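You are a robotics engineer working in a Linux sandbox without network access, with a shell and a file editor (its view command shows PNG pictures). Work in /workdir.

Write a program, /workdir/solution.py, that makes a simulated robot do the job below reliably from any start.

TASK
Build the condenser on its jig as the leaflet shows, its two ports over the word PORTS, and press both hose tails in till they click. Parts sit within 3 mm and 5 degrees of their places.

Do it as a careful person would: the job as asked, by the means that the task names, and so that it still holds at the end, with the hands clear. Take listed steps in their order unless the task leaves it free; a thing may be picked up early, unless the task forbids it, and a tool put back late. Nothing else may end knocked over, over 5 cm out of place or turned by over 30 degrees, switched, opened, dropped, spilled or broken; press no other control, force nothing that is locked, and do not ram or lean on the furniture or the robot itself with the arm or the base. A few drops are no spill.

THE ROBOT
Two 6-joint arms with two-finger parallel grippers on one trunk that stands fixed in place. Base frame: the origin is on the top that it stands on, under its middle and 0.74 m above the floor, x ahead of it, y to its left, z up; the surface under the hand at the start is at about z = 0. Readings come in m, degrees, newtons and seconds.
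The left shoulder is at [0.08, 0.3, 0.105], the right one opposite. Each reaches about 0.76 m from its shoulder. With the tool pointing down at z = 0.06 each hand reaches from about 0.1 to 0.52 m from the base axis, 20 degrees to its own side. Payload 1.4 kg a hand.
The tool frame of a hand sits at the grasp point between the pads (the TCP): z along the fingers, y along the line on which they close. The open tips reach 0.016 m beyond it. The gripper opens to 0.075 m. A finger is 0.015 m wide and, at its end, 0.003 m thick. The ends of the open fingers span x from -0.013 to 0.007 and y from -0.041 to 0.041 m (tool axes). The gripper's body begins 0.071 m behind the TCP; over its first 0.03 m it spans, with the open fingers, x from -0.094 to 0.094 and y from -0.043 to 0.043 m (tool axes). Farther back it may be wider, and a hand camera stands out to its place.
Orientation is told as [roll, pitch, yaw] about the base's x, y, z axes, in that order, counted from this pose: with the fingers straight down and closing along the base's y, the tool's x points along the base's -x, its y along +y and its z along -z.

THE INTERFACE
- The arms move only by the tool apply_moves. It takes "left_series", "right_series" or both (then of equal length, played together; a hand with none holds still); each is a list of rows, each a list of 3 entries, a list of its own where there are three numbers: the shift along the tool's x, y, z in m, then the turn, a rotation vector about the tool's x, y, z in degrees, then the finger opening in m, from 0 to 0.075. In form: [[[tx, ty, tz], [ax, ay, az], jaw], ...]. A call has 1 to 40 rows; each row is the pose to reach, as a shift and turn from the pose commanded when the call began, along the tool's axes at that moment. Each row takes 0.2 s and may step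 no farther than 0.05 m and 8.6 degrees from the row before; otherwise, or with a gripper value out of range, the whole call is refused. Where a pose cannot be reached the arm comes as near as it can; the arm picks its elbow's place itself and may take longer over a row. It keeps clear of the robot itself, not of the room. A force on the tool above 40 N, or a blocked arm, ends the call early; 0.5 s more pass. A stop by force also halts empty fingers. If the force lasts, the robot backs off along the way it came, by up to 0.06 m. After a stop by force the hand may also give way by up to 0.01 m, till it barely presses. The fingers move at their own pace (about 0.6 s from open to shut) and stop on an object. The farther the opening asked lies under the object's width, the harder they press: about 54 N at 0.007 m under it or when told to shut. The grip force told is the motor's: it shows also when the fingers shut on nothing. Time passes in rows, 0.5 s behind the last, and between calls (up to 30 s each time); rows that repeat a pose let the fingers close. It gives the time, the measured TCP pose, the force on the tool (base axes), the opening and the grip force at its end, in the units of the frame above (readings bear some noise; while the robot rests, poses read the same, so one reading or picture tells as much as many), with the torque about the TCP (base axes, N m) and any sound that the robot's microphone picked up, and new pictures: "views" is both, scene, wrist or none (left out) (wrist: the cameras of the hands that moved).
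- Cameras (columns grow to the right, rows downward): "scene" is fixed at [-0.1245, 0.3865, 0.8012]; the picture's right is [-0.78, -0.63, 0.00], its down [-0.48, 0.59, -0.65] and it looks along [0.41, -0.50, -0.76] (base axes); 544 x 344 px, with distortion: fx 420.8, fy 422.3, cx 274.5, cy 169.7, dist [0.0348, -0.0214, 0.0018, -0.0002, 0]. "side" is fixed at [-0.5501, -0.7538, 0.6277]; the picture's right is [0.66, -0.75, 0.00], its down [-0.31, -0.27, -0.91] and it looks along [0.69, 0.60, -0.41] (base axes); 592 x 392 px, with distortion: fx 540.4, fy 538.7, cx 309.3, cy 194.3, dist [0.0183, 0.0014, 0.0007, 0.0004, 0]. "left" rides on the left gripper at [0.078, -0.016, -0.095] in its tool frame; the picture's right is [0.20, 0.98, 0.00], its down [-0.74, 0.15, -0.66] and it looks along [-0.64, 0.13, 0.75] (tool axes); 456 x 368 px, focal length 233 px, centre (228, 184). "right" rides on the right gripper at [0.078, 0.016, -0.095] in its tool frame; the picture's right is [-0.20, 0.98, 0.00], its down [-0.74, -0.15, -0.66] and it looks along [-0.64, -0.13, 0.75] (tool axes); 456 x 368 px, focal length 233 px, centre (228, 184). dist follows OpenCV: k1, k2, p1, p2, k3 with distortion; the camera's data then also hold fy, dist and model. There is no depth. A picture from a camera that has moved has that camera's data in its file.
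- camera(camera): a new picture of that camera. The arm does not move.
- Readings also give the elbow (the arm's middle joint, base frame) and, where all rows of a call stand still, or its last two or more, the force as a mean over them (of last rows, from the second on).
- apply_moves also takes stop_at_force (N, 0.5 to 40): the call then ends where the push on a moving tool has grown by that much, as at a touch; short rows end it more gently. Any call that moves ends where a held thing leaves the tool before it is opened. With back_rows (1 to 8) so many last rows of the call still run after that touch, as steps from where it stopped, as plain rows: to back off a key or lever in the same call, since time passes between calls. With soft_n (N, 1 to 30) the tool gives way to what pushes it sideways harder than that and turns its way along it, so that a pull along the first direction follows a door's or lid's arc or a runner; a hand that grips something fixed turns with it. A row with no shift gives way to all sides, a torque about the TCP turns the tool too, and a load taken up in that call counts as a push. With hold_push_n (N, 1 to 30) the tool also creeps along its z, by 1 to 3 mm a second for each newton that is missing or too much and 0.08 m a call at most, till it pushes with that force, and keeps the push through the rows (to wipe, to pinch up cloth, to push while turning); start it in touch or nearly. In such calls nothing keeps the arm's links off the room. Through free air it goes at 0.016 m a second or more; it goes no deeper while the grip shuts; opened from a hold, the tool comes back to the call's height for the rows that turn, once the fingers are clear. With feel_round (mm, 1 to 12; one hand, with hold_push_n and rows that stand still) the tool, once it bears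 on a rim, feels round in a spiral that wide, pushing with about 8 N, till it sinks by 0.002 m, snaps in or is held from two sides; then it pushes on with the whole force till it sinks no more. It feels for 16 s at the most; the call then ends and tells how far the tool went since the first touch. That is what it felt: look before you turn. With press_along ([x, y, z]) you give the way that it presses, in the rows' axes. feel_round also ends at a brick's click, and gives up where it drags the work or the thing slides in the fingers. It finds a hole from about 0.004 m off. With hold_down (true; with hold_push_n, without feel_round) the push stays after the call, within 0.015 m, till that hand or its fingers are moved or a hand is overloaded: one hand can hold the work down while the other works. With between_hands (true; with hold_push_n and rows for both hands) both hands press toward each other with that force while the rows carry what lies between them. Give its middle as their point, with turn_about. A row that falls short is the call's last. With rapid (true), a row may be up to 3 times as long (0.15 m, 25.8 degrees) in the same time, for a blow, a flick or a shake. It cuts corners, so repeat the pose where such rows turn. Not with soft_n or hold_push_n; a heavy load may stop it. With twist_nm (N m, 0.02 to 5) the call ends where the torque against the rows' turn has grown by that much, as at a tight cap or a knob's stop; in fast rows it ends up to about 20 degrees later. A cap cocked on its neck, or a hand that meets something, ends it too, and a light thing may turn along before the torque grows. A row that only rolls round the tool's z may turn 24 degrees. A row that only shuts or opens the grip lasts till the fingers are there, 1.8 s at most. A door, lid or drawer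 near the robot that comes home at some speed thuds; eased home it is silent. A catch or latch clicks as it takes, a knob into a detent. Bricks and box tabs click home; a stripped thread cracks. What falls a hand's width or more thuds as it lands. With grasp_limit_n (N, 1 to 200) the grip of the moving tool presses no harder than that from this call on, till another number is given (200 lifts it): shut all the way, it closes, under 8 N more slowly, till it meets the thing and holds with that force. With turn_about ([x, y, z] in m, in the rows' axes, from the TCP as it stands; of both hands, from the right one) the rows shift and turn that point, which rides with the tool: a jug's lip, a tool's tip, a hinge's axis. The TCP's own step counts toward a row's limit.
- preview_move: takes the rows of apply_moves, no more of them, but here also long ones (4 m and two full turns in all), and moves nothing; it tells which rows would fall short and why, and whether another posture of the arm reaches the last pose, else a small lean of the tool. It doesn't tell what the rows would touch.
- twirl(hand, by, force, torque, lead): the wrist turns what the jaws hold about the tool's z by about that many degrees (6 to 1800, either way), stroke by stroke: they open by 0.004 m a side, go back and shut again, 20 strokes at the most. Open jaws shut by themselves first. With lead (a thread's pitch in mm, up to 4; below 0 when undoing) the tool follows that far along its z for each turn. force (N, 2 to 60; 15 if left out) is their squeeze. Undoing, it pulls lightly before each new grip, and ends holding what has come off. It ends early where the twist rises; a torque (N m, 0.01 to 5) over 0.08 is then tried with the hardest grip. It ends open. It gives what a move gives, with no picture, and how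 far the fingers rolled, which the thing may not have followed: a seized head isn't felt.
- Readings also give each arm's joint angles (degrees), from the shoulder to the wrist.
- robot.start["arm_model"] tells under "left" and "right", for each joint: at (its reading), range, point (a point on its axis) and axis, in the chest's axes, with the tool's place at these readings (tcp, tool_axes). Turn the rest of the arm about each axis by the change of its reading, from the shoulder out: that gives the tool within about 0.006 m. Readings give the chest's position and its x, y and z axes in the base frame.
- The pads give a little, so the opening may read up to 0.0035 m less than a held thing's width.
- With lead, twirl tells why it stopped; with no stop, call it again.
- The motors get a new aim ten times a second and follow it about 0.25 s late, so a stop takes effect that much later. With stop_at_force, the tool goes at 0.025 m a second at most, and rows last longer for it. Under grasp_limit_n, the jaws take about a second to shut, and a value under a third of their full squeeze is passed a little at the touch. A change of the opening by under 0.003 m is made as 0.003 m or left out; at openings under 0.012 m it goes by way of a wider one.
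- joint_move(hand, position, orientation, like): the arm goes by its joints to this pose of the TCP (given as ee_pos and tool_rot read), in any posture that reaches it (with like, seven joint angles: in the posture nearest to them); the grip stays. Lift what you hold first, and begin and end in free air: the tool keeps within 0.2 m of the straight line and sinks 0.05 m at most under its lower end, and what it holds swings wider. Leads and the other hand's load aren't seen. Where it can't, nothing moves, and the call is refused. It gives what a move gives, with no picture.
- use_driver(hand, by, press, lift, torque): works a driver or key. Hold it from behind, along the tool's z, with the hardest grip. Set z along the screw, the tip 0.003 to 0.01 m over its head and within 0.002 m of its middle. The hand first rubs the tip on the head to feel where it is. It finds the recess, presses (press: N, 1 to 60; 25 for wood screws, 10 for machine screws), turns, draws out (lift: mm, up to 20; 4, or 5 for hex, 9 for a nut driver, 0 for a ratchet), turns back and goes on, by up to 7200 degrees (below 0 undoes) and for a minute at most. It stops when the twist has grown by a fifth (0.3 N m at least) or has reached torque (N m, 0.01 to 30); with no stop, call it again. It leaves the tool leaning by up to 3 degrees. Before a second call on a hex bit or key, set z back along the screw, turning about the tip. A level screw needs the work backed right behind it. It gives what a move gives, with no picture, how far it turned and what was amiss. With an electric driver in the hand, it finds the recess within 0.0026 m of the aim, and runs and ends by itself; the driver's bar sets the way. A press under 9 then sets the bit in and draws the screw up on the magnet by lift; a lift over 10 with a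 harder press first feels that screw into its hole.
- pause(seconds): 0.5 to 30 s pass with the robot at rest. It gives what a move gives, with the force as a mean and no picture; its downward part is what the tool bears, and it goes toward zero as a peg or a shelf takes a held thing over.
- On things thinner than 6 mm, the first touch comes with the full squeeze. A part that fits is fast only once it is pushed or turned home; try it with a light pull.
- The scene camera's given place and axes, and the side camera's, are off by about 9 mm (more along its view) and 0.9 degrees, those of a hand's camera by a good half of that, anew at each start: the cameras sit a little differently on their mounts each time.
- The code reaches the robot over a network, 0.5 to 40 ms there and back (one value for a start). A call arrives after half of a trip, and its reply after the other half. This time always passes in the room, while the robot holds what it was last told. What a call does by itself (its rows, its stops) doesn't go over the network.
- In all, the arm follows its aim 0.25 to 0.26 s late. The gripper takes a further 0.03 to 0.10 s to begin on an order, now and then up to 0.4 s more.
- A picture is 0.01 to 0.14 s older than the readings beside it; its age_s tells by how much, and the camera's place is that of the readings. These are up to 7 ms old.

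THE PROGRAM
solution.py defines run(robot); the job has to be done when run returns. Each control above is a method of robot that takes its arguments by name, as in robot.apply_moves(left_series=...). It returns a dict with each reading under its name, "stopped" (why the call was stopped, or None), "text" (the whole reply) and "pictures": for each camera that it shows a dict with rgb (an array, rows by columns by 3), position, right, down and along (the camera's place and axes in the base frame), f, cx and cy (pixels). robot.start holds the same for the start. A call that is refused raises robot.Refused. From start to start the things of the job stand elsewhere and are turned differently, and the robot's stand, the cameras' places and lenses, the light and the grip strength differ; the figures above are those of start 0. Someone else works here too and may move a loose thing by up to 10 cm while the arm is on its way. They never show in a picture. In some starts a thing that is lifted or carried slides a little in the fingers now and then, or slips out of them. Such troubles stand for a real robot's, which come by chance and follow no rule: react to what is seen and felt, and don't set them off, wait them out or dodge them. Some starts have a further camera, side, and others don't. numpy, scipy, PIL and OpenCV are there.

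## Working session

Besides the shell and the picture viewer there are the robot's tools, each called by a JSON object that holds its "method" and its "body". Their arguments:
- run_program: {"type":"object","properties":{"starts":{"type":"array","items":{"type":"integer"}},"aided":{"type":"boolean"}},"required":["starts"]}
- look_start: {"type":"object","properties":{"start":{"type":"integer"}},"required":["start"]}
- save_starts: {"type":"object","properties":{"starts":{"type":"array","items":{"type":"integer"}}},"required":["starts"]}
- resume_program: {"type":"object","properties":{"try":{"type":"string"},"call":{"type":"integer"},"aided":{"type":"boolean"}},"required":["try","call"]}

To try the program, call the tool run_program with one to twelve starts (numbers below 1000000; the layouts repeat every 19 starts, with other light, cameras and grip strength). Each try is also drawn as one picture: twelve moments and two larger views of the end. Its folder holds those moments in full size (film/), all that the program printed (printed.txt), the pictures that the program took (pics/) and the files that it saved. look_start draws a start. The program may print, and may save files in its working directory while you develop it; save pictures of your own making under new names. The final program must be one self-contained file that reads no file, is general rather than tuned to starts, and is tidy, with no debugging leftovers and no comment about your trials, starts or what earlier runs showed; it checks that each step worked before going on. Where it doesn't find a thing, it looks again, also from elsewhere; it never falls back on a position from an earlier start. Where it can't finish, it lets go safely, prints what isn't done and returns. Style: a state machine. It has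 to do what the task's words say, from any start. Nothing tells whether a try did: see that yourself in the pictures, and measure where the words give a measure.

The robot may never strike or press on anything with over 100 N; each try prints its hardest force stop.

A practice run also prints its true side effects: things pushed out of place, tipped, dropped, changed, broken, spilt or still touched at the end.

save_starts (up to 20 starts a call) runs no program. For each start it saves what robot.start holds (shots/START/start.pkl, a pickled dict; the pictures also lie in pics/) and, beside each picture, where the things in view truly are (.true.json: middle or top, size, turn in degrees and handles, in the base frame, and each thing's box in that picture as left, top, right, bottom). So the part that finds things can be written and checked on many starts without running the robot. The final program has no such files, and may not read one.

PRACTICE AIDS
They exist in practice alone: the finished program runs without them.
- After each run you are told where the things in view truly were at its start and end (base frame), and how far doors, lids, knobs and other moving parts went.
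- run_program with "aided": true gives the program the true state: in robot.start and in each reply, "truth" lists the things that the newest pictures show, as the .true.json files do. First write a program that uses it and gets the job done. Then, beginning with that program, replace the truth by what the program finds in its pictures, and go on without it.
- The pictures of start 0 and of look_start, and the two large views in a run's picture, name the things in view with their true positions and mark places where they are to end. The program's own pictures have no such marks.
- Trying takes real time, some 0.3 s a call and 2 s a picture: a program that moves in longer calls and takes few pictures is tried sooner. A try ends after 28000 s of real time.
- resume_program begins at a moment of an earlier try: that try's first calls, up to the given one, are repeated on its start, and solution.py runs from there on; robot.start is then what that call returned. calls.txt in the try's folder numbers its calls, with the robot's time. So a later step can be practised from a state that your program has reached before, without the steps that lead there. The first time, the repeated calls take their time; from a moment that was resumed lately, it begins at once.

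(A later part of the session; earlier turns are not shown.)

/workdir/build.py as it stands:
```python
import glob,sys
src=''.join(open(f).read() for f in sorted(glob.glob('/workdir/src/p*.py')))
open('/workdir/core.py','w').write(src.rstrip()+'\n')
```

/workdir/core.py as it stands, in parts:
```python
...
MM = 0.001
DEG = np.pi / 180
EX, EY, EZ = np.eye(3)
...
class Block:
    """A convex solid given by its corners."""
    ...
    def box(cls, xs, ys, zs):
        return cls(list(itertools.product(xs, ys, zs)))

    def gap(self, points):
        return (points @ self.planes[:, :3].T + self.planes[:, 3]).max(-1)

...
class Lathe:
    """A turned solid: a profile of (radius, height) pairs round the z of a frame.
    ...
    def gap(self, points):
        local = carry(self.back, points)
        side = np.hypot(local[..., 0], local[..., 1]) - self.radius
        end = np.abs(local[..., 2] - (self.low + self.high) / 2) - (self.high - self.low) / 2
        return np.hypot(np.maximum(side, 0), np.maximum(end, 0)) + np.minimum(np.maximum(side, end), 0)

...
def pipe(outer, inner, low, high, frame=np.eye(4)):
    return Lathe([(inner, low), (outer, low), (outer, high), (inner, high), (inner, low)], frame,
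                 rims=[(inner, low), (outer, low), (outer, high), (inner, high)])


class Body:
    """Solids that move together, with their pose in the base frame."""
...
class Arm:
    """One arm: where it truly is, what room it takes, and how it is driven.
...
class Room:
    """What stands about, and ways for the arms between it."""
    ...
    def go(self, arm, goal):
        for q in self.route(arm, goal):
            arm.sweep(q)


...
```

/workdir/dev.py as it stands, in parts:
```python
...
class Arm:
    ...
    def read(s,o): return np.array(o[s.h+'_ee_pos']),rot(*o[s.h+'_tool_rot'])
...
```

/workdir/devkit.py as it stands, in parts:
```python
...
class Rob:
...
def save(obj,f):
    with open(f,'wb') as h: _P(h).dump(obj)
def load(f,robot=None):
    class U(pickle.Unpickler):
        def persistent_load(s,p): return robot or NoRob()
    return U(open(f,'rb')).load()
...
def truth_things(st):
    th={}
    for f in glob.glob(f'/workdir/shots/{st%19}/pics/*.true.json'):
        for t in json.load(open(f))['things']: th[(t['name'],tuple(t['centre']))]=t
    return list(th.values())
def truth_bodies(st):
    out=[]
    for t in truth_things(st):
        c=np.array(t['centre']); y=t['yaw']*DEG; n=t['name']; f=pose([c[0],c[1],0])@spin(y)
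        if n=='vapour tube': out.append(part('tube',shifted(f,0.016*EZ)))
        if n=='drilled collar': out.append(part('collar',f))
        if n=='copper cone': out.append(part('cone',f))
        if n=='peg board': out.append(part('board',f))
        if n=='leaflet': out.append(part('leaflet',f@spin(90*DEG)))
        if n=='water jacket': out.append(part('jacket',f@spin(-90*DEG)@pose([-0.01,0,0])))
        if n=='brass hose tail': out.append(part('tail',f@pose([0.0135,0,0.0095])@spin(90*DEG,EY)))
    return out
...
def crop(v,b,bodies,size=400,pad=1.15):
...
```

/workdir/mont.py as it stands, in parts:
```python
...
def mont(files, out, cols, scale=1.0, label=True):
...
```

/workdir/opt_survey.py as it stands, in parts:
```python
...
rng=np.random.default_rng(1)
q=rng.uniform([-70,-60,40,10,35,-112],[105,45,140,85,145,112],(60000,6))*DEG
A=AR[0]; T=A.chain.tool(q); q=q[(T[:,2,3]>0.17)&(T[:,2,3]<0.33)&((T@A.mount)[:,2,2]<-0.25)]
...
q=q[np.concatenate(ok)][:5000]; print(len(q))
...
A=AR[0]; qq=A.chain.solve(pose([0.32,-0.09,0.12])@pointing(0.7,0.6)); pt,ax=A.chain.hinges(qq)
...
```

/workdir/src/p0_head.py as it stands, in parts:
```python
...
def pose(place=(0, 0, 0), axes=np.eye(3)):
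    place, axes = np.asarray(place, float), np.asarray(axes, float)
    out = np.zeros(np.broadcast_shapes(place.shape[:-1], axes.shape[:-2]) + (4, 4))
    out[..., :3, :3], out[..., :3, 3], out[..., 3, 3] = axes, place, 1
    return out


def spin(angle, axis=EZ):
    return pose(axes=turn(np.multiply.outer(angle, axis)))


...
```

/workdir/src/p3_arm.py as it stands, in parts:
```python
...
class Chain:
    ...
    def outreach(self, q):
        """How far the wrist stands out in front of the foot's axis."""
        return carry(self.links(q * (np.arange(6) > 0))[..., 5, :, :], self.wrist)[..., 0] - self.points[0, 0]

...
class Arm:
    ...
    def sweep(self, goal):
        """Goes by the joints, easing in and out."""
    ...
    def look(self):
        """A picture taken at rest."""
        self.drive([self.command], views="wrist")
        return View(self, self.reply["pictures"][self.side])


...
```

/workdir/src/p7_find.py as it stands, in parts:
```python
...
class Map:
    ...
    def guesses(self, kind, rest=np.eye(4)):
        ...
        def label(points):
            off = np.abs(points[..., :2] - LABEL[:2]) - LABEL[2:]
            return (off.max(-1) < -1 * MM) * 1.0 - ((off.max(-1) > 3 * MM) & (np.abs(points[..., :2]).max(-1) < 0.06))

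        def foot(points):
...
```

```bash
cd /workdir && cat dims.py t12.py t13.py t14.py opt_survey.py solution.py mont.py; ls runs; ls runs/008_start0 | head -20
```

```text
from devkit import *
from mont import mont
def hexb(f,a,b): return Block(mm(*[(f/np.cos(30*DEG)*np.cos(t),f/np.cos(30*DEG)*np.sin(t),z) for t in np.arange(30,360,60)*DEG for z in (a,b)]))
def pins(p): return mm((1,1),(-1,1),(-1,-1),(1,-1))*p
MK={
'collar':(dict(ro=29,ri=27.5,h=31,zt=17,zb=14,p=10.3,rh=8.5,rc=9.3),lambda d:[pipe(*mm(d.ro,d.ri,0,d.h)),Lathe(mm((0,d.zb),(d.ri,d.zb),(d.ri,d.zt),(0,d.zt)),rims=mm((d.ri,d.zt)),holes=[(x,y,d.rh*MM) for x,y in pins(d.p)])],['h']),
'jacket':(dict(ro=27,ri=25.5,h=106,z1=26,z2=80,po=8,pi=6.5,pl=47),lambda d:[pipe(*mm(d.ro,d.ri,0,d.h))]+[pipe(*mm(d.po,d.pi,25.8,d.pl),pose(z*EZ)@spin(90*DEG,EY)) for z in mm(d.z1,d.z2)],['h']),
'tail':(dict(f=9.5,hl=14,sr=6,sl=11,br=6.3,bl=36,bi=4),lambda d:[hexb(d.f,-d.hl,0),Lathe(mm((d.sr,0),(d.sr,d.sl),(0,d.sl))),Lathe(mm((d.bi,-d.bl),(d.br-0.7,-d.bl),(d.br,-d.bl+6),(d.br,-d.hl)),rims=mm((d.bi,-d.bl),(d.br-0.7,-d.bl),(d.br,-d.hl)))],[]),
'cone':(dict(r=27,z1=18,z2=48,rn=13,h=66,ri=11.5),lambda d:[Lathe(mm((d.r,0),(d.r,d.z1),(d.rn,d.z2),(d.rn,d.h),(d.ri,d.h),(d.ri,d.z2)),rims=mm((d.r,0),(d.rn,d.h),(d.ri,d.h)))],['h']),
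'tube':(dict(ro=8,ri=7),lambda d:[pipe(*mm(d.ro,d.ri,0,120))],[]),
'jig':(dict(a=60,b=60,t=10,p=10.3,rs=7.5,zs=22,r=6.7,z1=66,z2=78,rt=3.5,lx=47,la=7.5,lb=27,s=50,sr=4),lambda d:[Block.box(mm(-d.a,d.a),mm(-d.b,d.b),mm(0,d.t)),Block.box(mm(d.lx-d.la,d.lx+d.la),mm(-d.lb,d.lb),mm(d.t-0.1,d.t+0.2))]+[Lathe(mm((d.rs,d.t),(d.rs,d.zs),(d.r,d.zs),(d.r,d.z1),(d.rt,d.z2),(0,d.z2)),pose((x,y,0)),rims=mm((d.rs,d.t),(d.rs,d.zs),(d.rt,d.z2))) for x,y in pins(d.p)]+[Lathe(mm((d.sr,d.t+0.8),(0,d.t+0.8)),pose((x,y,0))) for x,y in pins(d.s)],[]),
}
def fitdims(kind,frame,V,scene,rounds=8,stray=3):
    D,mk,fix=MK[kind]; D=dict(D); names=[k for k in D if k not in fix]; N=lambda D:types.SimpleNamespace(**D)
    b=Body(kind,mk(N(D)),frame); rig=Strays(V,stray); moved=None
    for v in V:
        f=Fit(Strays([v],5),{},marks=[b],scene=scene)
        if v.near: f.sight(16); f.search(np.arange(6),16,1.5); f.refine([2,1.5,1,1])
    for it in range(rounds):
        b.solids=mk(N(D)); f=Fit(rig,{b:freedom([2*MM,2*MM,0],[0,0,5*DEG])},scene=scene); reach=6 if it<3 else 3
        f.sight(reach); cols=[]
        alt=[Body(kind,mk(N({**D,k:D[k]+1e-4})),b.frame) for k in names]
        for v in V:
            P,px,n,_=visible_outline(v,b,f.scene)
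            if len(P)<4: continue
            e=v.eye[:3,3]; sp=2.5*np.linalg.norm(b.place-e)/v.focal
            c=[]
            for a in alt:
                Q=a.outline(e,sp)[0]; dd,i=cKDTree(Q).query(P); c.append(np.where(dd<1e-6,np.sum((v.project(Q[i])[0]-px)*n,1)/1e-4,0))
            cols.append(np.array(c).T)
        S=np.c_[f.slope,np.concatenate(cols)]; x=np.zeros(S.shape[1])
        for blur in ([2.5,2,1.5,1.5] if it<3 else [1,.8,.7,.6,.6]):
            m,l=f.likeness(S@x,blur); sh=l/(l.sum(1,keepdims=True)+0.15); w=0.3/blur**2
            H=w*(S.T*sh.sum(1))@S+np.eye(len(x)); x+=np.linalg.solve(H,w*(sh*m).sum(1)@S-x)
        n=len(f.step); b.frame=nudged(b.frame,f.loose[b]@x[:6]); rig.move(x[6:n])
        for k,dx in zip(names,x[n:]): D[k]+=dx
    print(kind,{k:round(float(v),2) for k,v in D.items()},np.round(f.likeness(S@x,.7)[1].max(1).mean(),2))
    b.solids=mk(N(D)); return b
if __name__=='__main__':
    cal,B,shots=load('runs/008_start0/close.pkl'); ims=[]
    for k in sorted({k for k,v in shots}):
        if B[k].kind not in sys.argv[1:]: continue
        V=[v for j,v in shots if j==k]
        for v in V: v.near=True
        for v in cal.views: v.near=False
        b=fitdims(B[k].kind,B[k].frame,V+cal.views,[o for o in B if o is not B[k]],stray=1)
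        ims+=[crop(v,b,[b],480,1.05 if b.kind!='jig' else 0.75) for v in V]
    mont(ims,'v/a.png',4,1)
from devkit import *
from mont import mont
out=[]
for st in map(int,sys.argv[1:]):
    arms,views,log=load(f'runs/007_start{st}/survey.pkl')
    for a in arms: a.base=np.eye(4)
    for v in views: v.play=v.stray[0]
    cal=Calibration(arms,views); print(cal.adjust().sum()); save(cal,f'runs/007_start{st}/cal.pkl')
    t=time.time(); M=Map(views); print('map',time.time()-t)
    T=truth_bodies(st)
    for kind in ('board','jacket','cone','collar','tail','jig','leaflet'):
        t=time.time(); g=M.guesses(kind,LYING if kind=='tail' else np.eye(4))
        print(kind,round(time.time()-t,1),[(round(float(s),2),*[int(x) for x in (b.place[:2]*1000)],min([int(np.linalg.norm(x.place-b.place)*1000) for x in T if x.kind==kind] or [int(np.degrees(heading(b.frame[:,0])))])) for s,b in g[:4]])
    out+=[cv2.cvtColor(np.clip(x*255,0,255).astype(np.uint8)[::-1,::-1],cv2.COLOR_GRAY2BGR) for x in (M.warm[0],M.warm[3],M.light[0]+0.4)]
mont(out,'v/a.png',3,2)
from devkit import *
cal=load('runs/007_start0/cal.pkl'); views=cal.views
B=truth_bodies(0)+[part('jig',pose([0.245,-0.055,0])@spin(np.pi))]
for b in B:
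    f=Fit(Strays(views,0.01),{b:freedom([8*MM,8*MM,3*MM],[0,0,3*DEG])},scene=B).run(14)
for b in B: b.frame[2,3]={'tube':0.016,'tail':0.0095}.get(b.kind,0)
for r in (8,4):
    t=time.time(); f=Fit(cal,{b:freedom([2*MM,2*MM,0],[0,0,2*DEG]) for b in B if b.kind not in('leaflet','cone','jig')},scene=B); f.sight(r); f.refine([4,3,2,2,1.5,1,1,1,.7,.7,.5,.5][-r-4:]); print(time.time()-t)
for b in B:
    if b.kind in('leaflet','cone','jig'): Fit(Strays(views,0.01),{b:freedom([4*MM,4*MM,0],[0,0,3*DEG])},scene=B).run(8)
for b,t in zip(B,truth_bodies(0)): print(b.kind,b.place,offset(b.frame,t.frame)[[0,1,5]]*[1000,1000,57.3],np.round(f.support(b),2) if b in f.bodies else '')
for a in cal.arms: print(offset(a.base@pose(a.chain.points[0]),pose(a.chain.points[0]))*np.r_[[1000]*3,[57.3]*3],np.degrees(a.zero),offset(a.mount,a.told_mount)*np.r_[[1000]*3,[57.3]*3],np.degrees(a.give))
save((cal,B),'v/w0.pkl')
from devkit import *
from mont import mont
cal,B,shots=load('runs/008_start0/close.pkl')
ims=[crop(v,B[k],[B[k]],330,1.0) for k,v in shots]
mont(ims,'v/a.png',6,1); print([np.degrees(v.q).round().tolist() for k,v in shots])
from core import *
import pickle,types
np.set_printoptions(precision=3,suppress=True,linewidth=200)
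d=pickle.load(open('shots/0/start.pkl','rb'))
AR=[Arm(types.SimpleNamespace(start=d),h) for h in ('right','left')]
rng=np.random.default_rng(1)
q=rng.uniform([-70,-60,40,10,35,-112],[105,45,140,85,145,112],(60000,6))*DEG
A=AR[0]; T=A.chain.tool(q); q=q[(T[:,2,3]>0.17)&(T[:,2,3]<0.33)&((T@A.mount)[:,2,2]<-0.25)]
ok=[]
for k in range(0,len(q),500):
    c=A.cloud(q[k:k+500],0.0,None); b,r=A.balls(q[k:k+500])
    P=np.concatenate([c,b],1); R=np.r_[np.zeros(c.shape[1]),r]
    good=(c[...,2].min(1)>0.162)&((P[...,0]+R<0.44+0.25*P[...,2]-0.03)|(P[...,2]-R>0.31)).all(1)&((P[...,1]+R).max(1)<0.12)&((P[...,1]-R).min(1)>-0.56)&((np.hypot(P[...,0]+0.02,P[...,1])-R).min(1)>0.11)&((P[...,0]+R).max(1)<0.6)
    ok.append(good)
q=q[np.concatenate(ok)][:5000]; print(len(q))
g=np.array([(x,y,0.03) for x in np.arange(0.05,0.63,0.03) for y in np.arange(-0.56,0.44,0.03)])
g=g[(np.hypot(g[:,0]-0.06,abs(g[:,1])-0.3)>0.08)&(np.hypot(g[:,0],g[:,1])>0.08)&~((g[:,0]>0.53)&(g[:,1]>-0.35)&(g[:,1]<0.0))]
wt=np.where((g[:,0]<0.5)&(g[:,1]>-0.45)&(g[:,1]<0.36),1,0.5)+3*(np.hypot(g[:,0]-0.3,g[:,1]+0.09)<0.1)
leaf=np.array([(0.54+0.36*z,y,z) for y in np.linspace(-0.27,0.07,4) for z in (0.05,0.13,0.21)]+[(0.78,y,z) for y in (-0.6,-0.4,0.25,0.45) for z in (0.05,0.25)])
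def vis(C,P):
    Y=carry(inverse(C),P); uv=Y[...,:2]/np.maximum(Y[...,2:],1e-3)*232.6+[227.5,183.5]
    return (uv[...,0]>12)&(uv[...,0]<444)&(uv[...,1]>12)&(uv[...,1]<330)&(uv[...,1]<135+1.6*abs(uv[...,0]-228))&(Y[...,2]>0.05),Y
info=0;Is=[]
for A in AR:
    C=A.chain.tool(q)@A.mount; v,Y=vis(C,g); dv=g[None]-C[:,None,:3,3]; n=unit(dv)
    info=info+(v/np.maximum(np.linalg.norm(dv,axis=2),0.2)**2*0.09)[...,None,None]*(np.eye(3)-n[...,None]*n[...,None,:])
    v,Y=vis(C,leaf); pt,ax=A.chain.hinges(q)
    Jp=np.zeros(Y.shape[:2]+(2,3)); Jp[...,0,0]=Jp[...,1,1]=1/Y[...,2]; Jp[...,2]=-Y[...,:2]/Y[...,2:]**2
    JX=Jp@np.swapaxes(C[:,None,:3,:3],-1,-2)*232.6*v[...,None,None]
    Jq=-JX@np.swapaxes(np.cross(ax[:,None],leaf[None,:,None]-pt[:,None]),-1,-2)
    Jm=np.concatenate([-JX@C[:,None,:3,:3],np.cross(JX,(leaf[None]-C[:,None,:3,3])[:,:,None])@C[:,None,:3,:3]],-1)
    Jf=np.zeros(Y.shape[:2]+(2,24+3*len(leaf))); o=12*len(Is); Jf[...,o:o+6]=Jq; Jf[...,o+6:o+12]=Jm
    for k in range(len(leaf)): Jf[:,k,:,24+3*k:27+3*k]=JX[:,k]
    Jf=Jf.reshape(len(q),-1,Jf.shape[-1])/0.3; Jq=Jq.reshape(len(q),-1,6)/0.3*0.07*DEG
    Is.append((np.swapaxes(Jf,1,2)@np.linalg.solve(np.eye(Jf.shape[1])+Jq@np.swapaxes(Jq,1,2),Jf)).astype(np.float32))
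I=Is[0]+Is[1]; del Is
P0=np.diag(np.r_[np.tile([1/(1.5*DEG)**2]*6+[1/0.004**2]*3+[1/(0.4*DEG)**2]*3,2),np.ones(3*len(leaf))])
A=AR[0]; qq=A.chain.solve(pose([0.32,-0.09,0.12])@pointing(0.7,0.6)); pt,ax=A.chain.hinges(qq)
G=np.r_[np.cross(ax,np.array([0.32,-0.09,0.12])-pt).T*1000,ax.T/DEG*4]
def cov(S): return (np.log(np.linalg.eigvalsh(S+0.02*np.eye(3))[...,0].clip(0,1.5))*wt).sum(-1)/wt.sum()
def cal(H): Cc=np.linalg.inv(H)[...,:6,:6]; return np.einsum('ij,...jk,ik->...',G,Cc,G)
n=12; sel=list(rng.choice(len(q),n))
for sweep in range(4):
    for k in range(n):
        rest=sel[:k]+sel[k+1:]; c=np.r_[rng.choice(len(q),700),sel[k]]
        sc=cov(info[rest].sum(0)+info[c])-0.4*np.log(cal(P0+I[rest].sum(0)+I[c]))
        sel[k]=c[np.argmax(sc)]
    print(sweep,cov(info[sel].sum(0)),cal(P0+I[sel].sum(0)),np.sqrt(np.diag(G@np.linalg.inv(P0+I[sel].sum(0))[:6,:6]@G.T)),flush=True)
Q=np.round(q[sel]/DEG); 
home=np.array([0,-3,83,70,90,0]); best=None
for t in range(300):
    o=list(rng.permutation(n)); 
    def L(o): return np.abs(np.diff(np.r_[[home],Q[o],[home]],axis=0)).max(1).sum()
    imp=True
    while imp:
        imp=False
        for a in range(n):
            for b in range(a+2,n+1):
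                o2=o[:a]+o[a:b][::-1]+o[b:]
                if L(o2)<L(o): o=o2;imp=True
    if best is None or L(o)<best[0]: best=(L(o),o)
    if t>20: break
print(best[0],Q[best[1]].astype(int).tolist())
print(A.chain.tool(Q[best[1]]*DEG)[:,:3,3])
cnt=sum(vis(A.chain.tool(Q*DEG)@A.mount,g)[0].sum(0) for A in AR)
for x in np.unique(g[:,0]): print('%.2f'%x,''.join('%2s'%(min(cnt[(g[:,0]==x)&(g[:,1]==y)][0],9) if ((g[:,0]==x)&(g[:,1]==y)).any() else '.') for y in np.unique(g[:,1])))
import sys; sys.path.insert(0,'/workdir')
from devkit import *
PARK=np.array([0,-3,83,70,90,0])*DEG
def run(robot):
    robot=Rob(robot)
    cal,B=load('/workdir/v/w0.pkl',robot); arms=cal.arms
    for a in arms: a.note(robot.start)
    room=Room(arms); room.things=B; shots=[]
    R,L=arms
    def pick(kind,y): return min([b for b in B if b.kind==kind],key=lambda b:abs(b.place[1]-y))
    plan=[(R,pick('jig',0),[0,0,0.035],0.16,7),(R,pick('jacket',0),[0.02,0,0.06],0.15,6),(R,pick('tail',-0.16),[0,0,-0.013],0.09,6),(R,pick('cone',0),[0,0,0.04],0.12,4),
          (L,pick('collar',0.1),[0,0,0.018],0.11,6),(L,pick('tube',0.17),[0,0,0.11],0.09,3)]
    for n,(a,b,c,d,count) in enumerate(plan):
        P=carry(b.frame,np.array(c)); q,eye=vantages(a,P,[d,d*1.2])
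        l=(inverse(eye)@np.r_[P,1])[:,:3]; k=np.abs(l[:,0])<0.01; q,eye=q[k],eye[k]
        cl=np.concatenate([room.clearance(a,q[i:i+100],0.075,None) for i in range(0,len(q),100)]); q,eye=q[cl>0.018],eye[cl>0.018]
        ray=unit(P-eye[:,:3,3]); dist=np.linalg.norm(P-eye[:,:3,3],axis=1)
        free=np.array([min(o.hit(e[:3,3],r[None])[0] for o in B if o is not b)>x for e,r,x in zip(eye,ray,dist)]); q,ray,dist=q[free],ray[free],dist[free]
        sel=[np.argmin(ray[:,2]+dist)]
        while len(sel)<count: sel.append(np.argmin((ray@ray[sel].T).max(1)+dist))
        a.grip(0.075)
        for k in sel:
            try: room.go(a,q[k])
            except Trouble as e: print(e); continue
            shots.append((B.index(b),a.look()))
        if n+1==len(plan) or plan[n+1][0] is not a: room.go(a,PARK)
    save((cal,B,shots),'close.pkl'); print(len(shots))
import sys, cv2, numpy as np
def mont(files, out, cols, scale=1.0, label=True):
    ims=[]
    for f in files:
        im=cv2.imread(f) if isinstance(f,str) else f
        if scale!=1: im=cv2.resize(im,None,fx=scale,fy=scale,interpolation=cv2.INTER_CUBIC if scale>1 else cv2.INTER_AREA)
        if label and isinstance(f,str): cv2.putText(im,f[-26:],(3,14),0,0.45,(0,255,255),1)
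        ims.append(im)
    h=max(i.shape[0] for i in ims); w=max(i.shape[1] for i in ims)
    rows=(len(ims)+cols-1)//cols
    M=np.zeros((rows*h,cols*w,3),np.uint8)
    for k,i in enumerate(ims):
        M[k//cols*h:k//cols*h+i.shape[0],k%cols*w:k%cols*w+i.shape[1]]=i
    cv2.imwrite(out,M)
if __name__=='__main__':
    mont(sys.argv[4:],sys.argv[1],int(sys.argv[2]),float(sys.argv[3]))
002_start1
003_start0
004_start0
005_start1
006_start1
007_start0
007_start12
007_start15
007_start3
008_start0
calls.txt
close.pkl
film
film.png
pics
printed.txt
solution.py
```

View /workdir/start0/pics/000_scene.png

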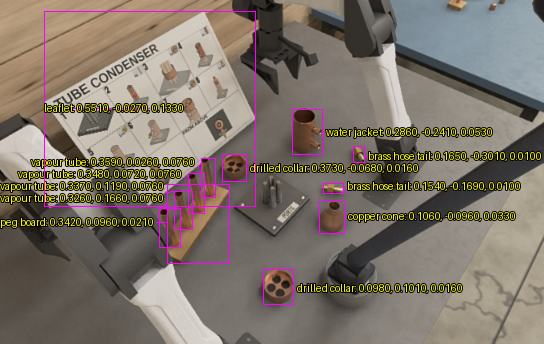

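```bash
cd /workdir && time python3 dims.py jig
```

```text
jig {'a': 60.28, 'b': 64.98, 't': 10.84, 'p': 10.36, 'rs': 7.94, 'zs': 20.64, 'r': 7.09, 'z1': 73.67, 'z2': 81.81, 'rt': 4.23, 'lx': 47.46, 'la': 8.26, 'lb': 30.52, 's': 50.35, 'sr': 2.6} 0.38
real	0m16.950s
user	0m18.945s
sys	0m0.310s
```

View /workdir/v/a.png

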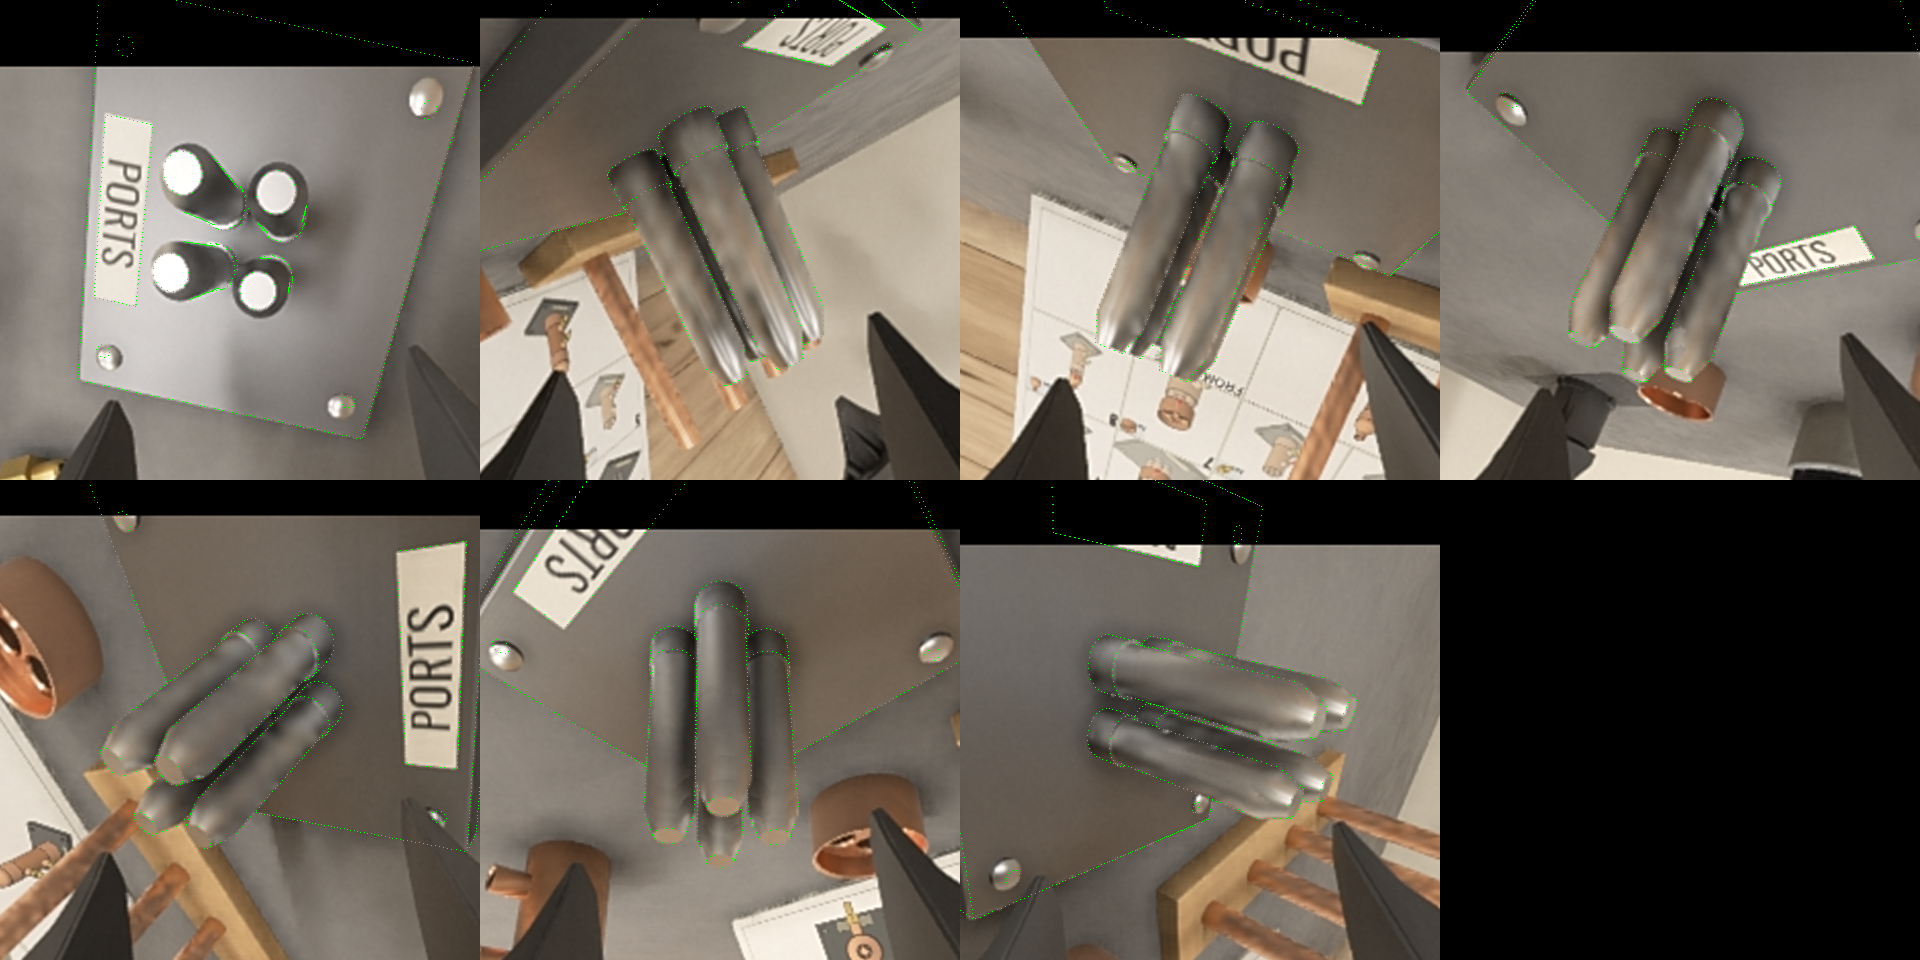

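```bash
cd /workdir && python3 - <<'E'
from devkit import *
import collections
S=collections.defaultdict(set)
for st in range(19):
    for t in truth_things(st): S[t['name']].add(tuple(t['size']))
for k,v in S.items(): print(k,v)
print(truth_things(0)[:2])
E
cat runs/008_start0/printed.txt | head; sed -n 1,12p runs/008_start0/calls.txt; ls runs/008_start0/film | head -20
```

```text
vapour tube {(0.016, 0.016, 0.12)}
drilled collar {(0.058, 0.058, 0.031)}
water jacket {(0.054, 0.106, 0.074)}
copper cone {(0.054, 0.054, 0.066)}
brass hose tail {(0.019, 0.022, 0.047)}
peg board {(0.2, 0.06, 0.041)}
leaflet {(0.42, 0.193, 0.265)}
[{'name': 'vapour tube', 'centre': [0.326, 0.166, 0.076], 'size': [0.016, 0.016, 0.12], 'yaw': -77.0, 'tilt': 0, 'foot_top_z': [0.016, 0.136]}, {'name': 'vapour tube', 'centre': [0.337, 0.119, 0.076], 'size': [0.016, 0.016, 0.12], 'yaw': -77.0, 'tilt': 0, 'foot_top_z': [0.016, 0.136]}]
the right arm was stopped on its way
the right arm was stopped on its way
the right arm has no free way
the right arm has no free way
the right arm has no free way
the right arm has no free way
the right arm has no free way
the right arm has no free way
the left arm was stopped on its way
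23
1 2.2 s apply_moves
2 4.6 s apply_moves
3 6.7 s apply_moves
4 8.7 s apply_moves
5 14.2 s apply_moves
6 14.9 s apply_moves
7 17.9 s apply_moves
8 21.7 s apply_moves
9 22.4 s apply_moves
10 25.3 s apply_moves
11 27.6 s apply_moves
12 28.4 s apply_moves
00_0s.png
01_28s.png
02_55s.png
03_74s.png
04_102s.png
05_128s.png
06_160s.png
07_202s.png
08_259s.png
09_305s.png
10_392s.png
11_475s.png
```

```bash
cd /workdir && python3 - <<'E'
from devkit import *
from mont import mont
cal,B,shots=load('runs/008_start0/close.pkl')
ims=[crop(v,B[k],[],400,0.95) for k,v in shots if B[k].kind in('collar','tail','jacket')]
mont(ims[:15],'v/a.png',5,1)
E
```

```text
(no output)
```

View /workdir/v/a.png

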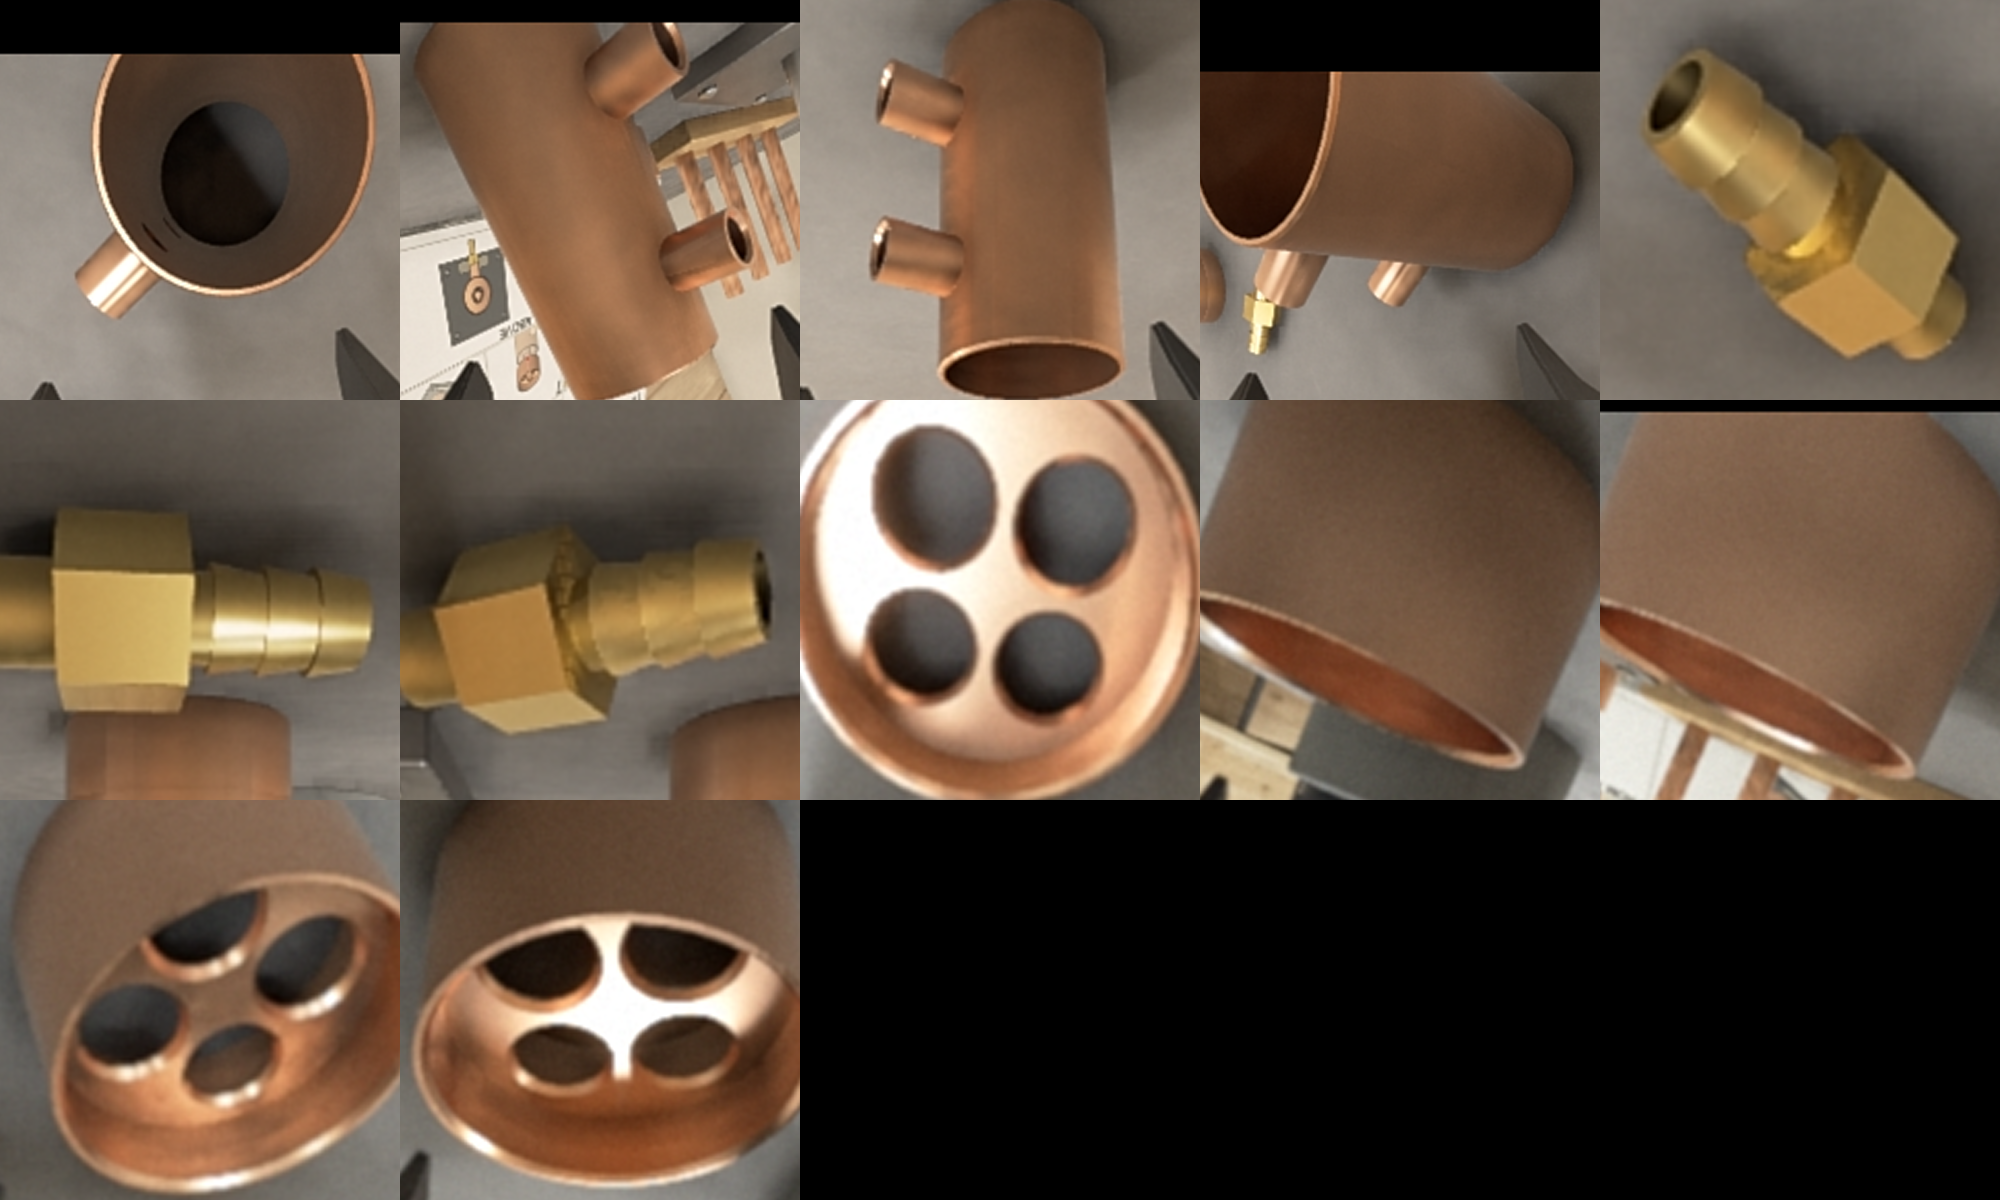

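```bash
cd /workdir && cat > src/p2_parts.py <<'E'
# ------------------------------------------------------------------- parts

def mm(*values):
    return np.array(values, float) * MM


CORNERS = np.array([(1, 1), (-1, 1), (-1, -1), (1, -1)])
PINS = CORNERS * 10.3 * MM
PEGS = mm(-72, -24, 24, 72)
PORTS = [pose(z * EZ) @ spin(90 * DEG, EY) for z in mm(28, 78)]
HEXAGON = [(11 * np.cos(a), 11 * np.sin(a), z) for a in np.arange(30, 360, 60) * DEG for z in (-14.2, 0)]
LABEL = Block.box(mm(39.5, 55.5), mm(-30, 30), mm(9.9, 10.2))

# Things stand on their origin.  The jacket's ports and the jig's label lie along x.
# A hose tail's origin is at its shoulder, and z points to its short end.
MODELS = {
    "tube": [pipe(*mm(8, 7, 0, 120))],
    "collar": [pipe(*mm(29, 27.5, 0, 31)),
               Lathe(mm((0, 14), (27.5, 14), (27.5, 17), (0, 17)), rims=mm((27.4, 14), (27.4, 17)),
                     holes=[(x, y, 8.5 * MM) for x, y in PINS])],
    "jacket": [pipe(*mm(27, 25.3, 0, 106))] + [pipe(*mm(8.3, 7, 26, 47), port) for port in PORTS],
    "cone": [Lathe(mm((27, 0), (27, 22), (12, 48), (12, 66), (10.6, 66), (10.6, 48), (25.5, 22), (25.5, 0)),
                   rims=mm((27, 0), (12, 66), (10.6, 66)))],
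    "tail": [Block(mm(*HEXAGON)), Lathe(mm((6, 0), (6, 11.3), (0, 11.3))),
             Lathe(mm((0, -35.5), (5.2, -35.5), (5.9, -29.5), (5.9, -14.2)),
                   rims=mm((3.8, -35.5), (5.2, -35.5), (5.9, -14.2)))],
    "board": [Block.box(mm(-100, 100), mm(-30, 30), mm(0, 16))],
    "peg": [Lathe(mm((6, 0), (6, 25), (0, 25)))],
    "jig": [Block.box(mm(-60, 60), mm(-65, 65), mm(0, 10)), LABEL] + [
        Lathe(mm((8, 10), (8, 20), (6.9, 20), (6.9, 72), (4.1, 80), (0, 80)), pose((x, y, 0)),
              rims=mm((8, 10), (8, 20), (4.1, 80))) for x, y in PINS],
    "leaflet": [Block([(x, y, z) for y in mm(-210, 210) for x, z in mm((-97, 0), (56, 265), (97, 0))])],
}
COLOURED = ("tube", "collar", "jacket", "cone", "tail", "board", "peg")
LYING = pose(mm(12, 0, 9.5)) @ spin(90 * DEG, EY)


def part(kind, frame=np.eye(4)):
    return Body(kind, MODELS[kind], frame)


E
python3 - <<'E'
import re
s=open('/workdir/src/p7_find.py').read()
s=s.replace("""            off = np.abs(points[..., :2] - LABEL[:2]) - LABEL[2:]
            return (off.max(-1) < -1 * MM) * 1.0 - ((off.max(-1) > 3 * MM) & (np.abs(points[..., :2]).max(-1) < 0.06))
""","""            gap = LABEL.gap(points * (1, 1, 0) + 10 * MM * EZ)
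            return (gap < 0) * 1.0 - ((gap > 3 * MM) & (np.abs(points[..., :2]).max(-1) < 0.06))
""")
open('/workdir/src/p7_find.py','w').write(s)
s=open('/workdir/opt_survey.py').read()
s=s.replace("ok=[]\n","q=q[A.chain.outreach(q)>0.075]\nok=[]\n")
s=s.replace("n=12; sel=list(rng.choice(len(q),n))","n=12; sel=list(range(n))")
s=s.replace("q=q[np.concatenate(ok)][:5000]; print(len(q))","q=q[np.concatenate(ok)][:5000]; print(len(q))\nOLD=np.array([[97,-47,118,80,108,105],[29,31,44,82,45,111],[-22,-13,127,12,42,109],[53,-12,104,62,67,-19],[30,22,60,73,68,-54],[46,28,47,73,76,-57],[23,14,88,82,134,-103],[28,-16,118,29,72,-97],[36,-60,115,82,108,-80],[12,-60,132,84,136,-89],[-40,-13,102,83,71,-85],[-21,16,48,84,85,-69]])*DEG\nprint(A.chain.outreach(OLD)); keep=A.chain.outreach(OLD)>0.07; q[:keep.sum()]=OLD[keep]")
open('/workdir/opt_survey.py','w').write(s)
E
python3 build.py; time python3 opt_survey.py
```

```text
2352
[0.075 0.406 0.269 0.244 0.384 0.404 0.331 0.255 0.008 0.036 0.215 0.326]
0 0.2567767020671362 3.7027980312006505 [0.493 0.624 0.754 0.681 0.595 1.297]
1 0.2657997468670946 3.605754423020403 [0.482 0.581 0.734 0.688 0.597 1.292]
2 0.2657997468670946 3.605754423020403 [0.482 0.581 0.734 0.688 0.597 1.292]
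3 0.28226004018576495 3.7170023796685694 [0.512 0.597 0.764 0.69  0.6   1.296]
796.0 [[29, 31, 44, 82, 45, 111], [97, -47, 118, 80, 108, 105], [30, -15, 127, 10, 136, 102], [49, -47, 116, 75, 79, 3], [-18, 17, 63, 81, 78, -73], [-33, -14, 110, 82, 114, -85], [-40, -13, 102, 83, 71, -85], [-30, -30, 115, 81, 84, -104], [-7, -50, 128, 60, 67, -95], [39, -3, 112, 14, 84, -97], [23, 14, 88, 82, 134, -103], [46, 28, 47, 73, 76, -57]]
[[ 0.387  0.049  0.309]
 [ 0.05  -0.132  0.212]
 [ 0.445 -0.181  0.215]
 [ 0.125 -0.174  0.211]
 [ 0.434 -0.428  0.223]
 [ 0.177 -0.504  0.187]
 [ 0.248 -0.441  0.183]
 [ 0.217 -0.42   0.181]
 [ 0.273 -0.301  0.205]
 [ 0.438 -0.028  0.217]
 [ 0.425 -0.304  0.205]
 [ 0.386  0.044  0.24 ]]
0.05  3 4 4 4 4 4 5 . . . . . 4 5 5 5 5 . . . . 5 5 5 5 4 5 . . . . . 4 4
0.08  4 4 4 4 4 4 5 . . . . . 6 7 7 7 7 7 8 8 8 7 7 7 7 6 6 . . . . . 4 4
0.11  4 4 4 4 4 5 6 . . . . 8 7 7 7 7 8 9 9 9 9 8 8 7 7 7 8 . . . . 6 6 4
0.14  4 4 4 4 5 6 8 8 8 9 9 9 8 8 9 9 9 9 9 9 9 9 9 9 9 8 9 9 9 8 8 8 7 6
0.17  4 4 5 5 6 7 8 8 9 9 9 9 9 9 9 9 9 9 9 9 9 9 9 9 9 9 9 9 9 9 9 8 8 6
0.20  5 5 4 5 7 8 9 9 9 9 9 9 9 9 9 9 9 9 9 9 9 9 9 9 9 9 9 9 9 9 9 9 8 7
0.23  5 5 4 6 6 8 8 9 9 9 9 9 9 9 9 9 9 9 9 9 9 9 9 9 9 9 9 9 9 9 9 9 8 6
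0.26  4 4 4 7 7 8 9 9 9 9 9 9 9 9 9 9 9 9 9 9 9 9 9 9 9 9 9 9 9 9 9 9 8 7
0.29  4 4 5 7 8 9 9 8 8 9 9 9 9 9 9 9 9 9 9 9 9 9 9 9 9 9 9 8 9 9 8 9 9 7
0.32  4 5 6 8 8 9 9 9 9 8 8 9 9 9 9 9 9 9 9 9 9 8 9 9 9 9 9 9 8 9 9 9 9 8
0.35  5 6 7 8 8 9 9 9 9 9 9 9 9 9 9 8 8 9 9 9 9 8 8 8 9 9 9 9 9 9 9 8 9 8
0.38  4 6 7 8 8 9 9 9 9 9 9 9 9 9 9 9 9 9 9 9 9 9 9 9 9 9 9 9 9 9 9 9 9 8
0.41  5 7 8 7 7 9 9 8 9 9 9 9 9 9 9 9 9 9 9 9 9 9 9 9 9 9 9 9 9 9 8 9 9 8
0.44  7 7 8 7 8 9 9 9 9 9 9 9 9 9 9 9 9 9 9 9 9 9 9 9 9 9 9 9 9 9 9 9 9 9
0.47  7 8 9 9 9 9 9 9 9 9 9 9 9 9 9 9 9 9 9 9 9 9 9 9 9 9 9 9 9 9 9 9 9 9
0.50  7 8 9 9 9 9 9 9 9 9 9 9 9 9 9 9 9 9 9 9 9 9 9 9 9 9 9 9 9 9 9 9 9 9
0.53  8 9 9 9 9 9 9 9 9 9 9 9 9 9 9 9 9 9 9 9 9 9 9 9 9 9 9 9 9 9 9 9 9 9
0.56  8 9 9 9 9 9 9 . . . . . . . . . . . . 9 9 9 9 9 9 9 9 9 9 9 9 9 9 9
0.59  8 9 9 9 9 9 9 . . . . . . . . . . . . 9 9 9 9 9 9 9 9 9 9 9 9 9 9 9
0.62  9 9 9 9 9 9 9 . . . . . . . . . . . . 9 9 9 9 9 9 9 9 9 9 9 9 9 9 9
real	0m30.749s
user	0m29.044s
sys	0m1.888s
```

```bash
cd /workdir && cat > solution.py <<'E'
import sys; sys.path.insert(0,'/workdir')
from devkit import *
PARK=np.array([0,-3,83,70,90,0])*DEG
SURVEY=np.array([[46,28,47,73,76,-57],[23,14,88,82,134,-103],[39,-3,112,14,84,-97],[-7,-50,128,60,67,-95],[-30,-30,115,81,84,-104],[-40,-13,102,83,71,-85],[-33,-14,110,82,114,-85],[-18,17,63,81,78,-73],[49,-47,116,75,79,3],[30,-15,127,10,136,102],[97,-47,118,80,108,105],[29,31,44,82,45,111]])*DEG
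def run(robot):
    robot=Rob(robot)
    arms=[Arm(robot,s) for s in ('right','left')]
    arms[0].other,arms[1].other=arms[1],arms[0]
    room=Room(arms); room.floor=0.135
    room.things=[Body('zone',[Block([(x,y,z) for x,z in ((0.42,0),(0.5,0.28),(0.8,0.28),(0.8,0)) for y in (-0.5,0.3)])])]
    views=[]
    for a in arms: a.jaw=0.0; a.sweep(PARK)
    for a in arms:
        for q in SURVEY:
            try: room.go(a,q); views.append(a.look())
            except Trouble as e: print(e,np.degrees(q),a.reply['text'][:300])
        room.go(a,PARK)
    save((arms,views),'survey.pkl'); print(robot.n,len(views))
E
python3 - <<'E'
s=open('/workdir/src/p2_parts.py').read()
s=s.replace('''for z in (-14.2, 0)]''','''for z in (0, 14.2)]''')
s=s.replace('''    "tail": [Block(mm(*HEXAGON)), Lathe(mm((6, 0), (6, 11.3), (0, 11.3))),
             Lathe(mm((0, -35.5), (5.2, -35.5), (5.9, -29.5), (5.9, -14.2)),
                   rims=mm((3.8, -35.5), (5.2, -35.5), (5.9, -14.2)))],''','''    "tail": [Block(mm(*HEXAGON)), Lathe(mm((0, -11.3), (6, -11.3), (6, 0))),
             Lathe(mm((5.9, 14.2), (5.9, 29.5), (5.2, 35.5), (0, 35.5)),
                   rims=mm((3.8, 35.5), (5.2, 35.5), (5.9, 14.2)))],''')
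s=s.replace("z points to its short end","z points to its barbed end").replace("LYING = pose(mm(12, 0, 9.5)) @ spin(90 * DEG, EY)","LYING = pose(mm(12, 0, 9.5)) @ spin(-90 * DEG, EY)")
open('/workdir/src/p2_parts.py','w').write(s)
s=open('/workdir/devkit.py').read()
s=s.replace("f@pose([0.0135,0,0.0095])@spin(90*DEG,EY)","f@LYING")
open('/workdir/devkit.py','w').write(s)
E
python3 build.py; free -m
```

```text
               total        used        free      shared  buff/cache   available
Mem:            3984         329        3599          13         275        3655
Swap:              0           0           0
```

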